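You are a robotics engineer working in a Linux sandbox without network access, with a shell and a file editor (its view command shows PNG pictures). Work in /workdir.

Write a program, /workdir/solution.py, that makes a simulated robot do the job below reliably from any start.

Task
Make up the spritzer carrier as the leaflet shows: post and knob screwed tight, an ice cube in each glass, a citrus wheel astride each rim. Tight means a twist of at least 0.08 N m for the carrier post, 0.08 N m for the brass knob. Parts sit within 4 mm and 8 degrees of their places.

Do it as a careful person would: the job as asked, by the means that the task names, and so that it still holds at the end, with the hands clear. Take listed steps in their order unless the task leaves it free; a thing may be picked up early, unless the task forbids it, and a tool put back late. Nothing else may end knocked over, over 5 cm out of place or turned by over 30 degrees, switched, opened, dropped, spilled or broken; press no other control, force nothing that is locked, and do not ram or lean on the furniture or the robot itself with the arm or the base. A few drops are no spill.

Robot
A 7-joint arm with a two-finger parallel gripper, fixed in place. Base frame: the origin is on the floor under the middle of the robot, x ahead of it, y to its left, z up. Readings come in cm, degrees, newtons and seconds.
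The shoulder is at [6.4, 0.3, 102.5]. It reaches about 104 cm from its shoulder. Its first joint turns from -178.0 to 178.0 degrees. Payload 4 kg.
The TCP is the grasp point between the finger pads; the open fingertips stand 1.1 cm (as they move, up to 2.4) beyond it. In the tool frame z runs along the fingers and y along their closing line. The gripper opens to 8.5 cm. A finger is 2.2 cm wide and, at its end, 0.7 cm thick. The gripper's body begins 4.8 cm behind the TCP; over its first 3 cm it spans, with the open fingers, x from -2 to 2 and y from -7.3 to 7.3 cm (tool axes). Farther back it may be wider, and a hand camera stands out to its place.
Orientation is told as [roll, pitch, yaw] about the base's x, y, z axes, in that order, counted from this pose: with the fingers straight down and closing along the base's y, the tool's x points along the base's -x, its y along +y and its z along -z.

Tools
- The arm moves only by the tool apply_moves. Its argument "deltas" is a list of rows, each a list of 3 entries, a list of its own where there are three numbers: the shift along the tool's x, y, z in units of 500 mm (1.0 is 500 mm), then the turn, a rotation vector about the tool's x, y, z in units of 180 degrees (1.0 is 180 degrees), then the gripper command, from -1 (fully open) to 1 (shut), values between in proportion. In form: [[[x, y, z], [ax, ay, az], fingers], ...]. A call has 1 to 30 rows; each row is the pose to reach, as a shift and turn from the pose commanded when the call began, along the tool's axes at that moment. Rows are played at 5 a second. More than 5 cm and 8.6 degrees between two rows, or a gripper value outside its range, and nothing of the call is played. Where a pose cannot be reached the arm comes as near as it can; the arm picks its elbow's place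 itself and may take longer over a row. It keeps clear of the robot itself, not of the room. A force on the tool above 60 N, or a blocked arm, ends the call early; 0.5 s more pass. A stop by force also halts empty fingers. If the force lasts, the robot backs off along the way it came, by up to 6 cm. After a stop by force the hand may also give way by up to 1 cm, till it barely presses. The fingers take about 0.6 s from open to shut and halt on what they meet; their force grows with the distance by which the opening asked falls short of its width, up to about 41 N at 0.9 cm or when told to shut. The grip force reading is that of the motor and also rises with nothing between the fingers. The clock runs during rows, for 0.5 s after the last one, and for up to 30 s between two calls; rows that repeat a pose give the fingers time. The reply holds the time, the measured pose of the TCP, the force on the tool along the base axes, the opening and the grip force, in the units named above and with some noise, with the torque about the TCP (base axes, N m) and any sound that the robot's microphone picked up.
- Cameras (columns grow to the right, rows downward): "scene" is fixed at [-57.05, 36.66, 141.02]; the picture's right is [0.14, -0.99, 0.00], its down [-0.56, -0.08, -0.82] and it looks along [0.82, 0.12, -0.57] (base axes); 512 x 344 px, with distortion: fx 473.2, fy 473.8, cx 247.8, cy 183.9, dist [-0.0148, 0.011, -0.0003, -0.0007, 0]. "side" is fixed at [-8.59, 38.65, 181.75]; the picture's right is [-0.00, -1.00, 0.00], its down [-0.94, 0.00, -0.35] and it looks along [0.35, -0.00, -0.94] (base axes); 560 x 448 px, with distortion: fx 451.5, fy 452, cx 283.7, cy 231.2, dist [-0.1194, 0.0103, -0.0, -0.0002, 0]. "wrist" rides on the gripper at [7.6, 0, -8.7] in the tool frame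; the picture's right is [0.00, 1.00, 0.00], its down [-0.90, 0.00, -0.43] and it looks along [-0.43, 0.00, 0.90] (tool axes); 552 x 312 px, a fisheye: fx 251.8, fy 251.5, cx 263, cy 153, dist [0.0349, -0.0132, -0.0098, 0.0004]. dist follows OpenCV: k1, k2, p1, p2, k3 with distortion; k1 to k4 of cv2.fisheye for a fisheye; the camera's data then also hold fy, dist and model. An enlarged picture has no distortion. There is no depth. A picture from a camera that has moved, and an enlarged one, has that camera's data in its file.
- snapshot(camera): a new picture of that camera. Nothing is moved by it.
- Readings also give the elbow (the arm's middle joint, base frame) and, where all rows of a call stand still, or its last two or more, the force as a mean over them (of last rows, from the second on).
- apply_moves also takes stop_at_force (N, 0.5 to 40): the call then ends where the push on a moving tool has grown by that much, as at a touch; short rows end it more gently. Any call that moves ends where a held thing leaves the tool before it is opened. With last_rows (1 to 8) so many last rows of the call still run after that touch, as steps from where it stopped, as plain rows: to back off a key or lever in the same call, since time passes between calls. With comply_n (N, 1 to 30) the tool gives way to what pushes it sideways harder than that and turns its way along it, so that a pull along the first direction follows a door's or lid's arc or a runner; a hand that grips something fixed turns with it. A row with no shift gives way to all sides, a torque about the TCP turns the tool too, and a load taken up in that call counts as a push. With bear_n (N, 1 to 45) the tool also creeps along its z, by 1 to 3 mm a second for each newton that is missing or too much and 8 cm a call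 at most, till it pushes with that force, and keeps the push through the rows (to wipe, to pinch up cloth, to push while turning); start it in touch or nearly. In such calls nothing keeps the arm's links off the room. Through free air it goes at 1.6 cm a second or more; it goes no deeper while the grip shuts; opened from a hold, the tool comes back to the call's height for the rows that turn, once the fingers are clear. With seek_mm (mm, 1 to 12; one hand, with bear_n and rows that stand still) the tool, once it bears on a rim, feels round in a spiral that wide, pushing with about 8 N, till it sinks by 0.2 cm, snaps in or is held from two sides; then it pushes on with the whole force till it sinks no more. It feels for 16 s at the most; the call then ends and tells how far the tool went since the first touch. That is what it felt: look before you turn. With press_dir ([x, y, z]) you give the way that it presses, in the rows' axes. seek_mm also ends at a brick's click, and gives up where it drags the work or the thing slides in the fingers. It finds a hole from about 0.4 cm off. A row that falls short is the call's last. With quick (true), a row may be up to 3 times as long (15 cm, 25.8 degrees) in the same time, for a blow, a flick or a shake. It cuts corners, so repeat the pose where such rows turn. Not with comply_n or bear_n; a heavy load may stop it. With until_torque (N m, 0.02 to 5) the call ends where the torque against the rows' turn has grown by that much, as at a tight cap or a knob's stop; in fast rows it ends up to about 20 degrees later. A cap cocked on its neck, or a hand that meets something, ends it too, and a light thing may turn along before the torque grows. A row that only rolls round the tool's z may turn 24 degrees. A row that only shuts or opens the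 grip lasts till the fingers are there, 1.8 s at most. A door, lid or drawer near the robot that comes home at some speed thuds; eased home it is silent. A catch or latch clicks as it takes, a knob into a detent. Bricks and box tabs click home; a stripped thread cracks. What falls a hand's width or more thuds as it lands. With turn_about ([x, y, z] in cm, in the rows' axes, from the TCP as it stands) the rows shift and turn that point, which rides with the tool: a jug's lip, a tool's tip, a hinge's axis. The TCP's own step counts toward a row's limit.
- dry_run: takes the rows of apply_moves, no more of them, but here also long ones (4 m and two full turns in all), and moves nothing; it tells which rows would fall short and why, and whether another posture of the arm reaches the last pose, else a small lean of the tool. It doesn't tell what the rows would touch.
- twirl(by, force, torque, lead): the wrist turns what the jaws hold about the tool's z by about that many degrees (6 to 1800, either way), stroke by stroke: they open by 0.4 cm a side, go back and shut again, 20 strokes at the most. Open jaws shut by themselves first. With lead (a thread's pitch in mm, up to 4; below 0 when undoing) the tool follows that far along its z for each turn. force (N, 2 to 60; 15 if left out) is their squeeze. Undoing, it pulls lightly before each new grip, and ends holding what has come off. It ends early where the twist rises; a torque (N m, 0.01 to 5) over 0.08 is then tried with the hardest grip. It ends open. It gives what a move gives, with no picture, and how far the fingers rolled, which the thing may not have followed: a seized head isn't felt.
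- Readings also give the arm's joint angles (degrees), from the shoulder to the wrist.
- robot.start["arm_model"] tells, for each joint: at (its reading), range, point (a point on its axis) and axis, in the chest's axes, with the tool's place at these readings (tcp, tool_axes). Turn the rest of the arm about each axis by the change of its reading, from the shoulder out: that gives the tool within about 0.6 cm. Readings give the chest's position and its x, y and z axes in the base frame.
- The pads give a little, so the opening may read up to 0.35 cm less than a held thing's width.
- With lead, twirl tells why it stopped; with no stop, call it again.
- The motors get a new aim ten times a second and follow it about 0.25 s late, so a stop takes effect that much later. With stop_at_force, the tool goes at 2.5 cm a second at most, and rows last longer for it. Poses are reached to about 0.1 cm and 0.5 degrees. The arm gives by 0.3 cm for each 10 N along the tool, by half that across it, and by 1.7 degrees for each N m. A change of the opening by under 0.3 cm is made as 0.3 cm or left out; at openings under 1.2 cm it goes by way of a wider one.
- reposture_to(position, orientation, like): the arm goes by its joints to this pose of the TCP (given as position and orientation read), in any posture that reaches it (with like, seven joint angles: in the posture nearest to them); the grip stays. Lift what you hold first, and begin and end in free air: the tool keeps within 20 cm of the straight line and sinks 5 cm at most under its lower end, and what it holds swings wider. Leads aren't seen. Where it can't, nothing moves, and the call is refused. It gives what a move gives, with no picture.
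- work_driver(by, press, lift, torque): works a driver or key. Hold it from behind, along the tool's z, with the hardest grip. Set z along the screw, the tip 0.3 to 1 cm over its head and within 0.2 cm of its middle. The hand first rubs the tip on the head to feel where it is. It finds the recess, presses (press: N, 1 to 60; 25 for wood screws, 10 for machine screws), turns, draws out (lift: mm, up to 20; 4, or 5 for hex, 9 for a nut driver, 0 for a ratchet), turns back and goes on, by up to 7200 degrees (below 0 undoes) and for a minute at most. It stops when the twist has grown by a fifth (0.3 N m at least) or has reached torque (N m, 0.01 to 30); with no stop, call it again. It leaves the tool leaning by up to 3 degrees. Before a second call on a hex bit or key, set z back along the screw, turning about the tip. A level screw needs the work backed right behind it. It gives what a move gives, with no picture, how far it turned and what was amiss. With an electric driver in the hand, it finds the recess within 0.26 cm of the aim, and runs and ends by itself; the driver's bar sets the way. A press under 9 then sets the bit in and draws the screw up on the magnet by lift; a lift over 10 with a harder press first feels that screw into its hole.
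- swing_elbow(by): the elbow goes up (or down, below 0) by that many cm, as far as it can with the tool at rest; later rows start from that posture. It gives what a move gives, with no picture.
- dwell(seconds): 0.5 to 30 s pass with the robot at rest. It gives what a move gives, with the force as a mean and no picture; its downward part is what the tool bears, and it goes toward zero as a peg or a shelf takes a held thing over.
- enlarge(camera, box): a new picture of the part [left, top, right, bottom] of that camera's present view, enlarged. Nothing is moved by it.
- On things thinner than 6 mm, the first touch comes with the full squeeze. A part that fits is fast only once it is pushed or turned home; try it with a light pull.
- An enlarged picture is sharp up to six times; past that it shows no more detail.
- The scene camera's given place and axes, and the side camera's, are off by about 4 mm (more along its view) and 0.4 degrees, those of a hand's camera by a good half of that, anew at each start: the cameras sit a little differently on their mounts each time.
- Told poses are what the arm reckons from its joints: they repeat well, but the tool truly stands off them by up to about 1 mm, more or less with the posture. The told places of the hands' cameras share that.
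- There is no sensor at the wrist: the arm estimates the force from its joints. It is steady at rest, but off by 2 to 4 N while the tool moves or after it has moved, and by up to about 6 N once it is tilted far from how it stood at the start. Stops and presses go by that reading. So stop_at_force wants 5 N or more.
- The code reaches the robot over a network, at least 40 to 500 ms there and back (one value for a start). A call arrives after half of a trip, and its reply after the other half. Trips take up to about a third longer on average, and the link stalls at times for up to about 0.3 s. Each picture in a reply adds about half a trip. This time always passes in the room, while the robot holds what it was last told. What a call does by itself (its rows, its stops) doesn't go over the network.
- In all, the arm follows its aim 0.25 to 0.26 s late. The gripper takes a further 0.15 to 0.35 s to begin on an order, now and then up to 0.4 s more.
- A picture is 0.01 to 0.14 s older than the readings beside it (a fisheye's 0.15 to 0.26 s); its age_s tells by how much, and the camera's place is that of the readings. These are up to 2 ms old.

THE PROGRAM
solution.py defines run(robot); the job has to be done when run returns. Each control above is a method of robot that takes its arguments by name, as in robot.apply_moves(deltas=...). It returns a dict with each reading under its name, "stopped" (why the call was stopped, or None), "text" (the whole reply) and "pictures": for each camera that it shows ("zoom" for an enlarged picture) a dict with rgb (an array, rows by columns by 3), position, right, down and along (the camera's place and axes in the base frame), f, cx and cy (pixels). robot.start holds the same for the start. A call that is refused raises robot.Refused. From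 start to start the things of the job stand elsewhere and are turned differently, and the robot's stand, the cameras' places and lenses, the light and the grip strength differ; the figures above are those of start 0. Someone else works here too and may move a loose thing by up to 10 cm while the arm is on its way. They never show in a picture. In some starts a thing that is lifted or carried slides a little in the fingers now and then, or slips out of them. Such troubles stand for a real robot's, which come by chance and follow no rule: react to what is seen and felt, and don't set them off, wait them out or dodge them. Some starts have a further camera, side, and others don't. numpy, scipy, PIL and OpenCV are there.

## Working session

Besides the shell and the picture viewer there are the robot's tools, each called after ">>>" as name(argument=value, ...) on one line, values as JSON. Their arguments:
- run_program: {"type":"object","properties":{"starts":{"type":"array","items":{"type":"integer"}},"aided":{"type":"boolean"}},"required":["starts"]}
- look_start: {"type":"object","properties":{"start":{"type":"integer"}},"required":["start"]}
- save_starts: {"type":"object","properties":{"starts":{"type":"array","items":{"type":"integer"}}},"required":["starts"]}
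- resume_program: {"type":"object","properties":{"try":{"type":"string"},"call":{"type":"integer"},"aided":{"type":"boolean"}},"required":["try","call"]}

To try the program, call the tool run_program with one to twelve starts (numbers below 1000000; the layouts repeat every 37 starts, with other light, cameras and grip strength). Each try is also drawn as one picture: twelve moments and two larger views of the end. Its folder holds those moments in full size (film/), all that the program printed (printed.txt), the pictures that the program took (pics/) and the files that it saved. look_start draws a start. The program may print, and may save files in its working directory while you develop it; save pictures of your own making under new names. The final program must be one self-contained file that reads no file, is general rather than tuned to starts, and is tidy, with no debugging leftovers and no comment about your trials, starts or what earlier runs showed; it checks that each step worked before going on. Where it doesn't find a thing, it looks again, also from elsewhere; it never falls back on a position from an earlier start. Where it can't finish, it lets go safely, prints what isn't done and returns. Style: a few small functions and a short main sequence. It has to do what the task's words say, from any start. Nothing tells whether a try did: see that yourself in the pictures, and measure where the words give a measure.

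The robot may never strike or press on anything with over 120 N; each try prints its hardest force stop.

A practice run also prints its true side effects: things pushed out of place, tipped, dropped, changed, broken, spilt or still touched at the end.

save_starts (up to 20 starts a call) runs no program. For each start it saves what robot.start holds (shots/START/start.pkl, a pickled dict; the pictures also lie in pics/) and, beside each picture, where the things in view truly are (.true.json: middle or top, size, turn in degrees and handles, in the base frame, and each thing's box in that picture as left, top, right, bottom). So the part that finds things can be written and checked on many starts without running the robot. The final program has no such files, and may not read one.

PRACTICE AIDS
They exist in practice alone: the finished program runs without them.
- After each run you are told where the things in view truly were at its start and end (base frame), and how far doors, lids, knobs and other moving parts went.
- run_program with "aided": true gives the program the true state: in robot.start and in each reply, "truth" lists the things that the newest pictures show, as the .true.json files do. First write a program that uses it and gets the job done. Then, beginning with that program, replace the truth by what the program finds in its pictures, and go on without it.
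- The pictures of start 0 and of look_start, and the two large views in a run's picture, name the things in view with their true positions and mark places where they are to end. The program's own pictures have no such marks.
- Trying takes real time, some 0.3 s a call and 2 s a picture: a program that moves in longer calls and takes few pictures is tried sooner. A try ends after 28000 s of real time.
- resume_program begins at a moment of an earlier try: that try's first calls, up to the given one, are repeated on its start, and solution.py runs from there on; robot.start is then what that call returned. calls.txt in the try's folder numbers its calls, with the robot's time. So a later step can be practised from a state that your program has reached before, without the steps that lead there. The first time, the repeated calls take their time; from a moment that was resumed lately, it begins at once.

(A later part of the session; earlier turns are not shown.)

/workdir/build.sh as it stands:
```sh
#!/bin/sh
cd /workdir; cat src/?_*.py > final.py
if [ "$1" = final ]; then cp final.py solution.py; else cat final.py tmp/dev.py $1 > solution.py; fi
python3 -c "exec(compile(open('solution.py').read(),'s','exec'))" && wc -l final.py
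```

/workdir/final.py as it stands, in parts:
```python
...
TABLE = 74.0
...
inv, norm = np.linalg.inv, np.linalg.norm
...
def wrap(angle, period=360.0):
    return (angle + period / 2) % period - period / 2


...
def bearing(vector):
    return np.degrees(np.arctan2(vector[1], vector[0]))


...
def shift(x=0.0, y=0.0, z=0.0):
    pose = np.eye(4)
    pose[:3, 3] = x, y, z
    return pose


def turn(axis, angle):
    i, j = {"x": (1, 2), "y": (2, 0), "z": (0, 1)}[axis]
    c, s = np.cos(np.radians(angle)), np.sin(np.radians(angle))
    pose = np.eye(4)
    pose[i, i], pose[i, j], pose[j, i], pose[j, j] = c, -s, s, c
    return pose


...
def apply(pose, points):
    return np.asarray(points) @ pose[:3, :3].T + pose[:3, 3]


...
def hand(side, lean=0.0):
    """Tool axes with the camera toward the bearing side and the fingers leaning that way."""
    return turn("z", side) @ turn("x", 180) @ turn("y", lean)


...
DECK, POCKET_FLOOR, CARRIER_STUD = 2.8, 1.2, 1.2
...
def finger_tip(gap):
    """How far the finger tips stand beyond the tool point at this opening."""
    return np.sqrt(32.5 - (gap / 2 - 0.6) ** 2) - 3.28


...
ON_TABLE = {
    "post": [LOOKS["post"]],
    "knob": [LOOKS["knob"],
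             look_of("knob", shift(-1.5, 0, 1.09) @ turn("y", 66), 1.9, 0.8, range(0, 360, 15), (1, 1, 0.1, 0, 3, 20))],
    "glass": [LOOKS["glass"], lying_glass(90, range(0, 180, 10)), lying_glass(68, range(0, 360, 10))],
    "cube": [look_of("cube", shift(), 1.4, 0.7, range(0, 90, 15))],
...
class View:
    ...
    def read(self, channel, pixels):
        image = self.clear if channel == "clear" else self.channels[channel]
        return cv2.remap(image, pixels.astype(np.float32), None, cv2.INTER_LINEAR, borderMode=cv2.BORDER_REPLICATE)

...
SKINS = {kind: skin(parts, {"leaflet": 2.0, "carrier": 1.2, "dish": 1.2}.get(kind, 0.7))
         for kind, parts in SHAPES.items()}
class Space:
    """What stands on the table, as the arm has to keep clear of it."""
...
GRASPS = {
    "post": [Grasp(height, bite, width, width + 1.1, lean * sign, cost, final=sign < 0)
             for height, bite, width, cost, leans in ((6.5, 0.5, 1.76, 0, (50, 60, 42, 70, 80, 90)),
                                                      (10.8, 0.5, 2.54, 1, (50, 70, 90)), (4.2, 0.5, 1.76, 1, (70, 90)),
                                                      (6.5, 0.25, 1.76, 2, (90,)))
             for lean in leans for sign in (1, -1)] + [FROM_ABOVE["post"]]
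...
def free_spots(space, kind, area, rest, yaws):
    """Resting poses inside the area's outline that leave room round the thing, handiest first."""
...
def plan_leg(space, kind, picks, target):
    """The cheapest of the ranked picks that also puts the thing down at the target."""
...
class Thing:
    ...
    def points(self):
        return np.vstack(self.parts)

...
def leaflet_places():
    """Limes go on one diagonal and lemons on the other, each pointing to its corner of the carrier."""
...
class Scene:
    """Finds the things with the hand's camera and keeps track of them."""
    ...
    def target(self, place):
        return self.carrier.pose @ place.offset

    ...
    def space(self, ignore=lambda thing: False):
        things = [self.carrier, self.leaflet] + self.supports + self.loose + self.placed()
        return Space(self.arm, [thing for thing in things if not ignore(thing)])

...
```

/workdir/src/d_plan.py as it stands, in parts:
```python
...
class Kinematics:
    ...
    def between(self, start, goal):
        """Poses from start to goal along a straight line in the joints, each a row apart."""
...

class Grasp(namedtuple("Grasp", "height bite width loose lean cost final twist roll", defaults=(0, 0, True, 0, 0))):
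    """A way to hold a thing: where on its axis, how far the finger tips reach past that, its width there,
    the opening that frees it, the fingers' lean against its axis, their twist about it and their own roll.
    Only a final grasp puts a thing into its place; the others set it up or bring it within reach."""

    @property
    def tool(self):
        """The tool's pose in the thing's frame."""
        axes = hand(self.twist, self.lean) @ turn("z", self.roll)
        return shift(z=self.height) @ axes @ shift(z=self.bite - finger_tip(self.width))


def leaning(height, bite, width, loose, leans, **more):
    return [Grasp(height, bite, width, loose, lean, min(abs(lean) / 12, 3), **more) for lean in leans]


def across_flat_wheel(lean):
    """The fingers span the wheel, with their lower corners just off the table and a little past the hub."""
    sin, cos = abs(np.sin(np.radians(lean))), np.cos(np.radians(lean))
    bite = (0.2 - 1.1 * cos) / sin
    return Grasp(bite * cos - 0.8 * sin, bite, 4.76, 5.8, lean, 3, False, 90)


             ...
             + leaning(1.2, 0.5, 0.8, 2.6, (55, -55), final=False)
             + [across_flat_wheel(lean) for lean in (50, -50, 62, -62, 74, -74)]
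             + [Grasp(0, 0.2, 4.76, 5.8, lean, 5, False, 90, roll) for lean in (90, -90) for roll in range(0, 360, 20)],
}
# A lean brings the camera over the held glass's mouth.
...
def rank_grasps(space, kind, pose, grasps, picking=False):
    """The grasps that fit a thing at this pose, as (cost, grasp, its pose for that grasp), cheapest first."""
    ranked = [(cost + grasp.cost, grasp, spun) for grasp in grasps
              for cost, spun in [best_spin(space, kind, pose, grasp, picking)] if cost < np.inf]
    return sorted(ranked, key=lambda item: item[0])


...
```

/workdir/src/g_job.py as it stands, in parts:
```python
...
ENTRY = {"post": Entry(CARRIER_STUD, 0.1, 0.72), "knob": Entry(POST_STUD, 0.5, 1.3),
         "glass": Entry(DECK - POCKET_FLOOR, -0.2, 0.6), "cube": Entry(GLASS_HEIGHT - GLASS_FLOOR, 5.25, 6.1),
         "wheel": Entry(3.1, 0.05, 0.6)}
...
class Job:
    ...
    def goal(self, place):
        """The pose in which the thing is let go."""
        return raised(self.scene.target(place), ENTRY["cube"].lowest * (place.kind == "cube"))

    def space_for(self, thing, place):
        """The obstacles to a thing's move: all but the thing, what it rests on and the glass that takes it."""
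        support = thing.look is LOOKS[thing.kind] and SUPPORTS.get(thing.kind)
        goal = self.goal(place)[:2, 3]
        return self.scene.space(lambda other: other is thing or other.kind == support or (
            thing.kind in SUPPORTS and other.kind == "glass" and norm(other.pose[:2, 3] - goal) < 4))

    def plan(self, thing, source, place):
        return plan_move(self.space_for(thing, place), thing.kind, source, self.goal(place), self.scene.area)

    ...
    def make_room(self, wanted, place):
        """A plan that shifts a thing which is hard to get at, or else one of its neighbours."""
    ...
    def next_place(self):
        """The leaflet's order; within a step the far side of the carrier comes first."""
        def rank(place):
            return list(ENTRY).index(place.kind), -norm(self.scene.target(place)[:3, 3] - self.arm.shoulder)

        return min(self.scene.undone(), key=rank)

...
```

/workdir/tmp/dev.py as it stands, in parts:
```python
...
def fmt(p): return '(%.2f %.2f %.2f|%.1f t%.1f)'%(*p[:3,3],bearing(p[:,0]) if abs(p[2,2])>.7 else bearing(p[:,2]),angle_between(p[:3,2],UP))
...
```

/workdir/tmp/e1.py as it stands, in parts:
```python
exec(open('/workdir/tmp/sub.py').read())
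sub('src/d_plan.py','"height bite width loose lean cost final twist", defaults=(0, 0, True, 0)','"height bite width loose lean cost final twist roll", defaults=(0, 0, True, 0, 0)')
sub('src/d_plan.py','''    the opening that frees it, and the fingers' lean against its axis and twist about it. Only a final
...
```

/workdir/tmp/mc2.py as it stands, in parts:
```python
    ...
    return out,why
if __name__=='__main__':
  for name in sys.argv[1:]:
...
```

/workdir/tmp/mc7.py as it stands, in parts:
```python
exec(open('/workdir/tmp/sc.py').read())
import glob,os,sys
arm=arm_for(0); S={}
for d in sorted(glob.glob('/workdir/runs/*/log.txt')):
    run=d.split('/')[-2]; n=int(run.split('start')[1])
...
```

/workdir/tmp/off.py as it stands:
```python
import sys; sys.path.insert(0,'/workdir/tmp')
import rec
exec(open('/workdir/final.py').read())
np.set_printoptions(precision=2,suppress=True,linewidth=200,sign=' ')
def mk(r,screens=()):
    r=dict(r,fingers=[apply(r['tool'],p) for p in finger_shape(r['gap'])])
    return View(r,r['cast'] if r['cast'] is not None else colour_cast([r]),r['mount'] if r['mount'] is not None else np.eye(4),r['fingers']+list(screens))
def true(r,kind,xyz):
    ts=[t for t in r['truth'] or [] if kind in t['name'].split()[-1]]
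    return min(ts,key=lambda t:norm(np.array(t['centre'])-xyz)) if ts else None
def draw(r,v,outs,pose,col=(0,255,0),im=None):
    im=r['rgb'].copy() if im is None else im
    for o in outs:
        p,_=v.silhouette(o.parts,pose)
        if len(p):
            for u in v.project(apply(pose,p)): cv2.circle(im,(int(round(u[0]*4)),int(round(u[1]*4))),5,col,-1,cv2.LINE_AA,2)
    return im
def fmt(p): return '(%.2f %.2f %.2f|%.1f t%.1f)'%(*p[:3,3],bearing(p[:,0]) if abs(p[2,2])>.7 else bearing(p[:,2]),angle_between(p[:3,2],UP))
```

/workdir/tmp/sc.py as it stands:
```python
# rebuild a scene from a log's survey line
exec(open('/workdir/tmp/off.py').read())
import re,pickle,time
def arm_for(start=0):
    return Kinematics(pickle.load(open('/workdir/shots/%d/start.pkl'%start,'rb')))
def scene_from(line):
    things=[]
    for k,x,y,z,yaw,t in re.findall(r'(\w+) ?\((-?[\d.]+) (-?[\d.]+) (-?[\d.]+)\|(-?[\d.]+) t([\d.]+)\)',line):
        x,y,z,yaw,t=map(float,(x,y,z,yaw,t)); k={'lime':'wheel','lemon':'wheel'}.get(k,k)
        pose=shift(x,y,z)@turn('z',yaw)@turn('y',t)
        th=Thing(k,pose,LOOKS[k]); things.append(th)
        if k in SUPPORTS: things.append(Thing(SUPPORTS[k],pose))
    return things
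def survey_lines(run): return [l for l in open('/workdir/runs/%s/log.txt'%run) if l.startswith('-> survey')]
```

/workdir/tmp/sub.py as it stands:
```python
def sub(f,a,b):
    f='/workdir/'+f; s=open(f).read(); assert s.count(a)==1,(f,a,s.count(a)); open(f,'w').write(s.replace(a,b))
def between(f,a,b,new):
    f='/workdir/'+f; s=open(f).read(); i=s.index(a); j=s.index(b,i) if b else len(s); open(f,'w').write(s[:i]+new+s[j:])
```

```bash
cd /workdir; cat > tmp/mc8.py <<'EOF'
exec(open('/workdir/tmp/sc.py').read())
import glob,os,sys
arm=arm_for(0); S={}
for d in sorted(glob.glob('/workdir/runs/*/log.txt')):
    run=d.split('/')[-2]; n=int(run.split('start')[1])
    if int(run[:3])>=70 and (L:=survey_lines(run)): S[n%37]=L[0]
def case(seed,kind='wheel'):
    rng=np.random.default_rng(seed)
    things=scene_from(S[rng.integers(37)]); car=[t for t in things if t.kind=='carrier'][0]
    sc=Scene.__new__(Scene); sc.arm=arm; sc.carrier=car; sc.leaflet=[t for t in things if t.kind=='leaflet'][0]
    sc.area=np.vstack([car.points,sc.leaflet.points[:4],*(t.middle for t in things if t.kind in GRASPS)])
    car.pose=car.pose@turn('z',-rng.uniform(0,12))
    sc.supports=[t for t in things if t.kind in('rack','dish')]; sc.places=leaflet_places()
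    j=Job.__new__(Job); j.arm=arm; j.scene=sc
    order=list(ENTRY)
    for p in sc.places: p.filled=p.done=order.index(p.kind)<order.index(kind)
    sc.loose=[t for t in things if t.kind in order and order.index(t.kind)>order.index(kind)]
    mine=sorted([t for t in things if t.kind==kind],key=lambda t:abs(norm(t.middle-arm.shoulder)-55))
    k=rng.integers(len(mine))
    for _ in range(k): p=j.next_place(); p.filled=p.done=True
    place=j.next_place(); sc.loose+=mine[k+1:]
    a,b=mine[k].middle,sc.target(place)[:3,3]; tree=sc.space().tree
    for _ in range(200):
        xy=(a+(b-a)*rng.uniform(0,1))[:2]+rng.normal(size=2)*4
        look=ON_TABLE[kind][-1 if kind=='wheel' else 0]
        on_deck=abs(apply(inv(car.pose),np.r_[xy,0])[:2]).max()<9.8
        pose=shift(*xy,TABLE+DECK*on_deck)@turn('z',rng.uniform(0,360))@look.rest
        t=Thing(kind,pose,look); t.flavour=place.flavour
        P=apply(pose,SKINS[kind]); P=P[P[:,2]>TABLE+DECK*on_deck+.6]
        if tree.query(P)[0].min()>0.45 and apply(inv(sc.leaflet.pose),t.middle)[1]<0: break
    sc.loose.append(t)
    return j,t,place,on_deck
if __name__=='__main__':
    for seed in range(int(sys.argv[1]),int(sys.argv[2])):
        j,t,place,on_deck=case(seed); t0=time.time()
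        r='direct' if j.plan(t,t.pose,place).grasp else None
        if not r:
            try: j.make_room(t,place); r='room'
            except Trouble: r='FAIL'
        sc=j.scene
        d={k:Space(arm,[x for x in [sc.carrier,sc.leaflet]+sc.supports if x.kind==k]).tree.query(t.middle)[0]-2.38 for k in('carrier','leaflet','rack','dish')}
        print(seed,r,'deck' if on_deck else '','reach %.0f'%norm((t.middle-arm.shoulder)[:2]),' '.join('%s %.1f'%i for i in d.items() if i[1]<4),'%.0fs'%(time.time()-t0),flush=True)
EOF
export OMP_NUM_THREADS=1 OPENBLAS_NUM_THREADS=1; timeout 500 python3 tmp/mc8.py 0 40 > tmp/m1.txt & timeout 500 python3 tmp/mc8.py 40 80 > tmp/m2.txt; wait; cat tmp/m1.txt tmp/m2.txt | awk '{print $2}' | sort | uniq -c; cat tmp/m1.txt tmp/m2.txt | grep FAIL
```

```text
     13 FAIL
     14 direct
     53 room
3 FAIL  reach 78 carrier 0.9 leaflet 0.1 0s
14 FAIL deck reach 46 carrier -1.8 dish 3.1 6s
17 FAIL  reach 56 rack 3.1 dish -1.5 1s
28 FAIL  reach 55 carrier 0.5 dish 2.8 1s
34 FAIL deck reach 52 carrier -1.5 rack 1.9 1s
38 FAIL  reach 75 rack 1.0 0s
49 FAIL  reach 76 carrier 1.2 leaflet 0.4 0s
51 FAIL  reach 55 dish -0.8 1s
56 FAIL deck reach 56 carrier -1.3 rack 2.9 1s
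60 FAIL deck reach 55 carrier -1.9 1s
64 FAIL  reach 34 dish -1.4 1s
67 FAIL deck reach 64 carrier -1.9 6s
74 FAIL  reach 43 carrier 2.1 dish -1.2 1s
```

```bash
cd /workdir; cp -r src tmp/src_088; python3 - <<'EOF'
exec(open('/workdir/tmp/sub.py').read())
f='src/d_plan.py'
between(f,'class Grasp(','def leaning','''class Grasp(namedtuple("Grasp", "height bite width loose lean cost final twist roll pitch",
                       defaults=(0, 0, True, 0, 0, 0))):
    """A way to hold a thing: where on its axis, how far the finger tips reach past that, its width there,
    the opening that frees it, the fingers' lean against its axis, their twist about it, their own roll and
    a pitch of all this. Only a final grasp puts a thing into its place; the others set it up or bring it nearer."""

    @property
    def tool(self):
        """The tool's pose in the thing's frame."""
        axes = hand(self.twist, self.lean) @ turn("z", self.roll)
        return turn("y", self.pitch) @ shift(z=self.height) @ axes @ shift(z=self.bite - finger_tip(self.width))


''')
sub(f,'def across_flat_wheel(lean):','def across_flat_wheel(lean, pitch=0):')
sub(f,'4.76, 5.8, lean, 3, False, 90)','4.76, 5.8, lean, 6 if pitch else 3, False, 90, 0, pitch)')
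sub(f,'''for lean in (50, -50, 62, -62, 74, -74)]
''','''for lean in (50, -50, 62, -62, 74, -74)]
             + [across_flat_wheel(lean, pitch) for lean in (60, -60, 74, -74) for pitch in range(15, 360, 15)]
''')
EOF
./build.sh; cat > tmp/mc9.py <<'EOF'
import sys; A=sys.argv; __name__='x'
exec(open('/workdir/tmp/mc8.py').read())
def attempt(j,t,place):
    t0=time.time(); p=j.plan(t,t.pose,place); r='direct' if p.grasp else None
    if not r:
        try: p=j.make_room(t,place)[1]; r='room'
        except Trouble: r='FAIL'
    return r,p.grasp and tuple(np.round(p.grasp,1).tolist()),len(rank_grasps(j.space_for(t,place),t.kind,t.pose,GRASPS[t.kind],True)),'%.0fs'%(time.time()-t0)
for seed in (3,14,28,34,38,49,56,60,67): print(seed,*attempt(*case(seed)[:3]),flush=True)
things=scene_from(survey_lines('088_start223')[0]); j,t,place,_=case(0); sc=j.scene
sc.carrier.pose=shift(42.66,54.93,74)@turn('z',25.4); sc.leaflet=[t for t in things if t.kind=='leaflet'][0]
sc.supports=[t for t in things if t.kind in('rack','dish')]
sc.area=np.vstack([sc.carrier.points,sc.leaflet.points[:4],*(t.middle for t in things if t.kind in GRASPS)])
for p in sc.places: p.filled=p.done=p.kind!='wheel' or norm(sc.target(p)[:3,3]-arm.shoulder)>70
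place=j.next_place()
for yaw in (-4,40,100):
  for sgn in (1,-1):
    t=Thing('wheel',shift(58.02,51.61,74.4)@turn('z',yaw+90)@turn('x',90)@turn('z',90-90*sgn),ON_TABLE['wheel'][1]); sc.loose=[t]
    print('223',fmt(t.pose),*attempt(j,t,place))
EOF
python3 tmp/mc9.py
```

```text
1564 final.py
3 FAIL None 0 2s
14 FAIL None 16 11s
28 room (-0.8, -0.1, 4.8, 5.8, 74.0, 6.0, 0.0, 90.0, 0.0, 120.0) 12 16s
34 FAIL None 0 6s
38 room (-0.8, -0.1, 4.8, 5.8, -74.0, 6.0, 0.0, 90.0, 0.0, 60.0) 25 8s
49 FAIL None 12 7s
56 FAIL None 0 6s
60 FAIL None 0 5s
67 FAIL None 24 11s
223 (58.02 51.61 74.40|-4.0 t90.0) FAIL None 0 2s
223 (58.02 51.61 74.40|-4.0 t90.0) FAIL None 0 2s
223 (58.02 51.61 74.40|40.0 t90.0) FAIL None 0 2s
223 (58.02 51.61 74.40|40.0 t90.0) FAIL None 0 2s
223 (58.02 51.61 74.40|100.0 t90.0) FAIL None 0 2s
223 (58.02 51.61 74.40|100.0 t90.0) FAIL None 0 2s
```

```bash
cd /workdir; cat > tmp/mc10.py <<'EOF'
import sys; A=sys.argv; __name__='x'
exec(open('/workdir/tmp/mc8.py').read())
for seed in (14,49,67):
    j,t,place,_=case(seed); sc=j.scene
    space=sc.space(lambda o:o is t)
    picks=rank_grasps(space,'wheel',t.pose,GRASPS['wheel'],True)
    print(seed,fmt(t.pose),[(round(c,1),g.lean,g.roll,g.pitch) for c,g,_ in picks[:6]])
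    print('  places',len(rank_grasps(j.space_for(t,place),'wheel',j.goal(place),[g for g in GRASPS['wheel'] if g.final])))
    row=[]
    for spot in islice(free_spots(space,'wheel',sc.area,t.look.rest,range(0,360,45)),40):
        p=plan_leg(space,'wheel',picks[:5],spot)
        row.append('%.0f,%.0f,%.0f:%s%s'%(*spot[:2,3],wrap(bearing(spot[:,2])-bearing(spot[:3,3]-arm.shoulder)),'p' if p.grasp else '-','s' if j.plan(t,spot,place).grasp else '-'))
    print('  ',' '.join(row))
EOF
python3 tmp/mc10.py
```

```text
14 (45.13 23.74 77.20|175.0 t90.0) []
  places 7
   29,51,90:-s 17,55,90:-s 23,53,90:-s 29,51,135:-s 29,51,45:-s 17,55,135:-s 17,55,45:-s 23,53,135:-s 23,53,45:-s 35,51,90:-s 29,51,-180:-- 29,51,0:-- 17,55,-180:-- 17,55,-0:-- 23,53,-180:-- 23,53,0:-- 35,51,135:-s 35,51,45:-- 27,57,90:-s 21,59,90:-s 19,49,90:-s 25,47,90:-s 29,51,-135:-- 29,51,-45:-s 17,55,-135:-s 17,55,-45:-s 23,53,-135:-s 23,53,-45:-s 35,51,-180:-- 35,51,0:-- 27,57,135:-s 27,57,45:-- 21,59,135:-s 21,59,45:-- 33,57,90:-s 19,49,135:-s 19,49,45:-s 25,47,135:-s 25,47,45:-s 41,53,90:-s
49 (58.10 55.52 74.40|51.6 t90.0) []
  places 5
   21,55,90:-s 21,55,45:-s 21,55,135:-s 17,59,90:-s 21,55,-180:-- 21,53,0:-- 17,59,135:-s 17,59,45:-- 25,49,45:-s 21,55,-135:-s 25,49,90:-s 21,53,-45:-- 17,59,-180:-- 17,59,0:-- 21,63,90:-s 25,49,135:-s 21,53,-90:-s 17,59,-135:-s 17,59,-45:-- 25,49,-180:-- 21,63,135:-s 21,63,45:-- 25,49,0:-- 17,59,-90:-s 21,63,-180:-- 21,63,-0:-- 25,49,-135:-s 25,49,-45:-- 25,67,90:-s 19,69,90:-- 21,63,-135:-s 21,63,-45:-- 45,37,90:-- 25,49,-90:-- 25,67,135:-s 25,67,45:-- 29,45,90:-s 19,69,135:-s 19,69,45:-- 29,45,45:-s
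67 (50.23 46.69 77.20|45.8 t90.0) []
  places 5
   27,52,90:-s 21,54,90:-s 27,52,135:-s 27,52,45:-s 21,54,135:-s 21,54,45:-s 27,52,-180:-- 27,52,0:-- 21,54,-180:-- 21,54,0:-- 25,58,90:-s 31,56,90:-s 23,48,90:-s 27,52,-135:-- 27,52,-45:-s 21,54,-135:-s 21,54,-45:-s 25,58,135:-s 25,58,45:-- 31,56,135:-s 31,56,45:-- 23,48,135:-s 23,48,45:-s 27,52,-90:-- 21,54,-90:-s 25,58,-180:-- 25,58,0:-- 31,56,180:-- 31,56,-0:-- 23,48,-180:-- 23,48,0:-s 29,62,90:-s 25,58,-135:-s 25,58,-45:-- 31,56,-135:-- 31,56,-45:-- 23,48,-135:-s 23,48,-45:-s 29,62,135:-s 29,62,45:--
```

```bash
cd /workdir; cp tmp/src_088/d_plan.py src/; ./build.sh
```

```text
1562 final.py
```

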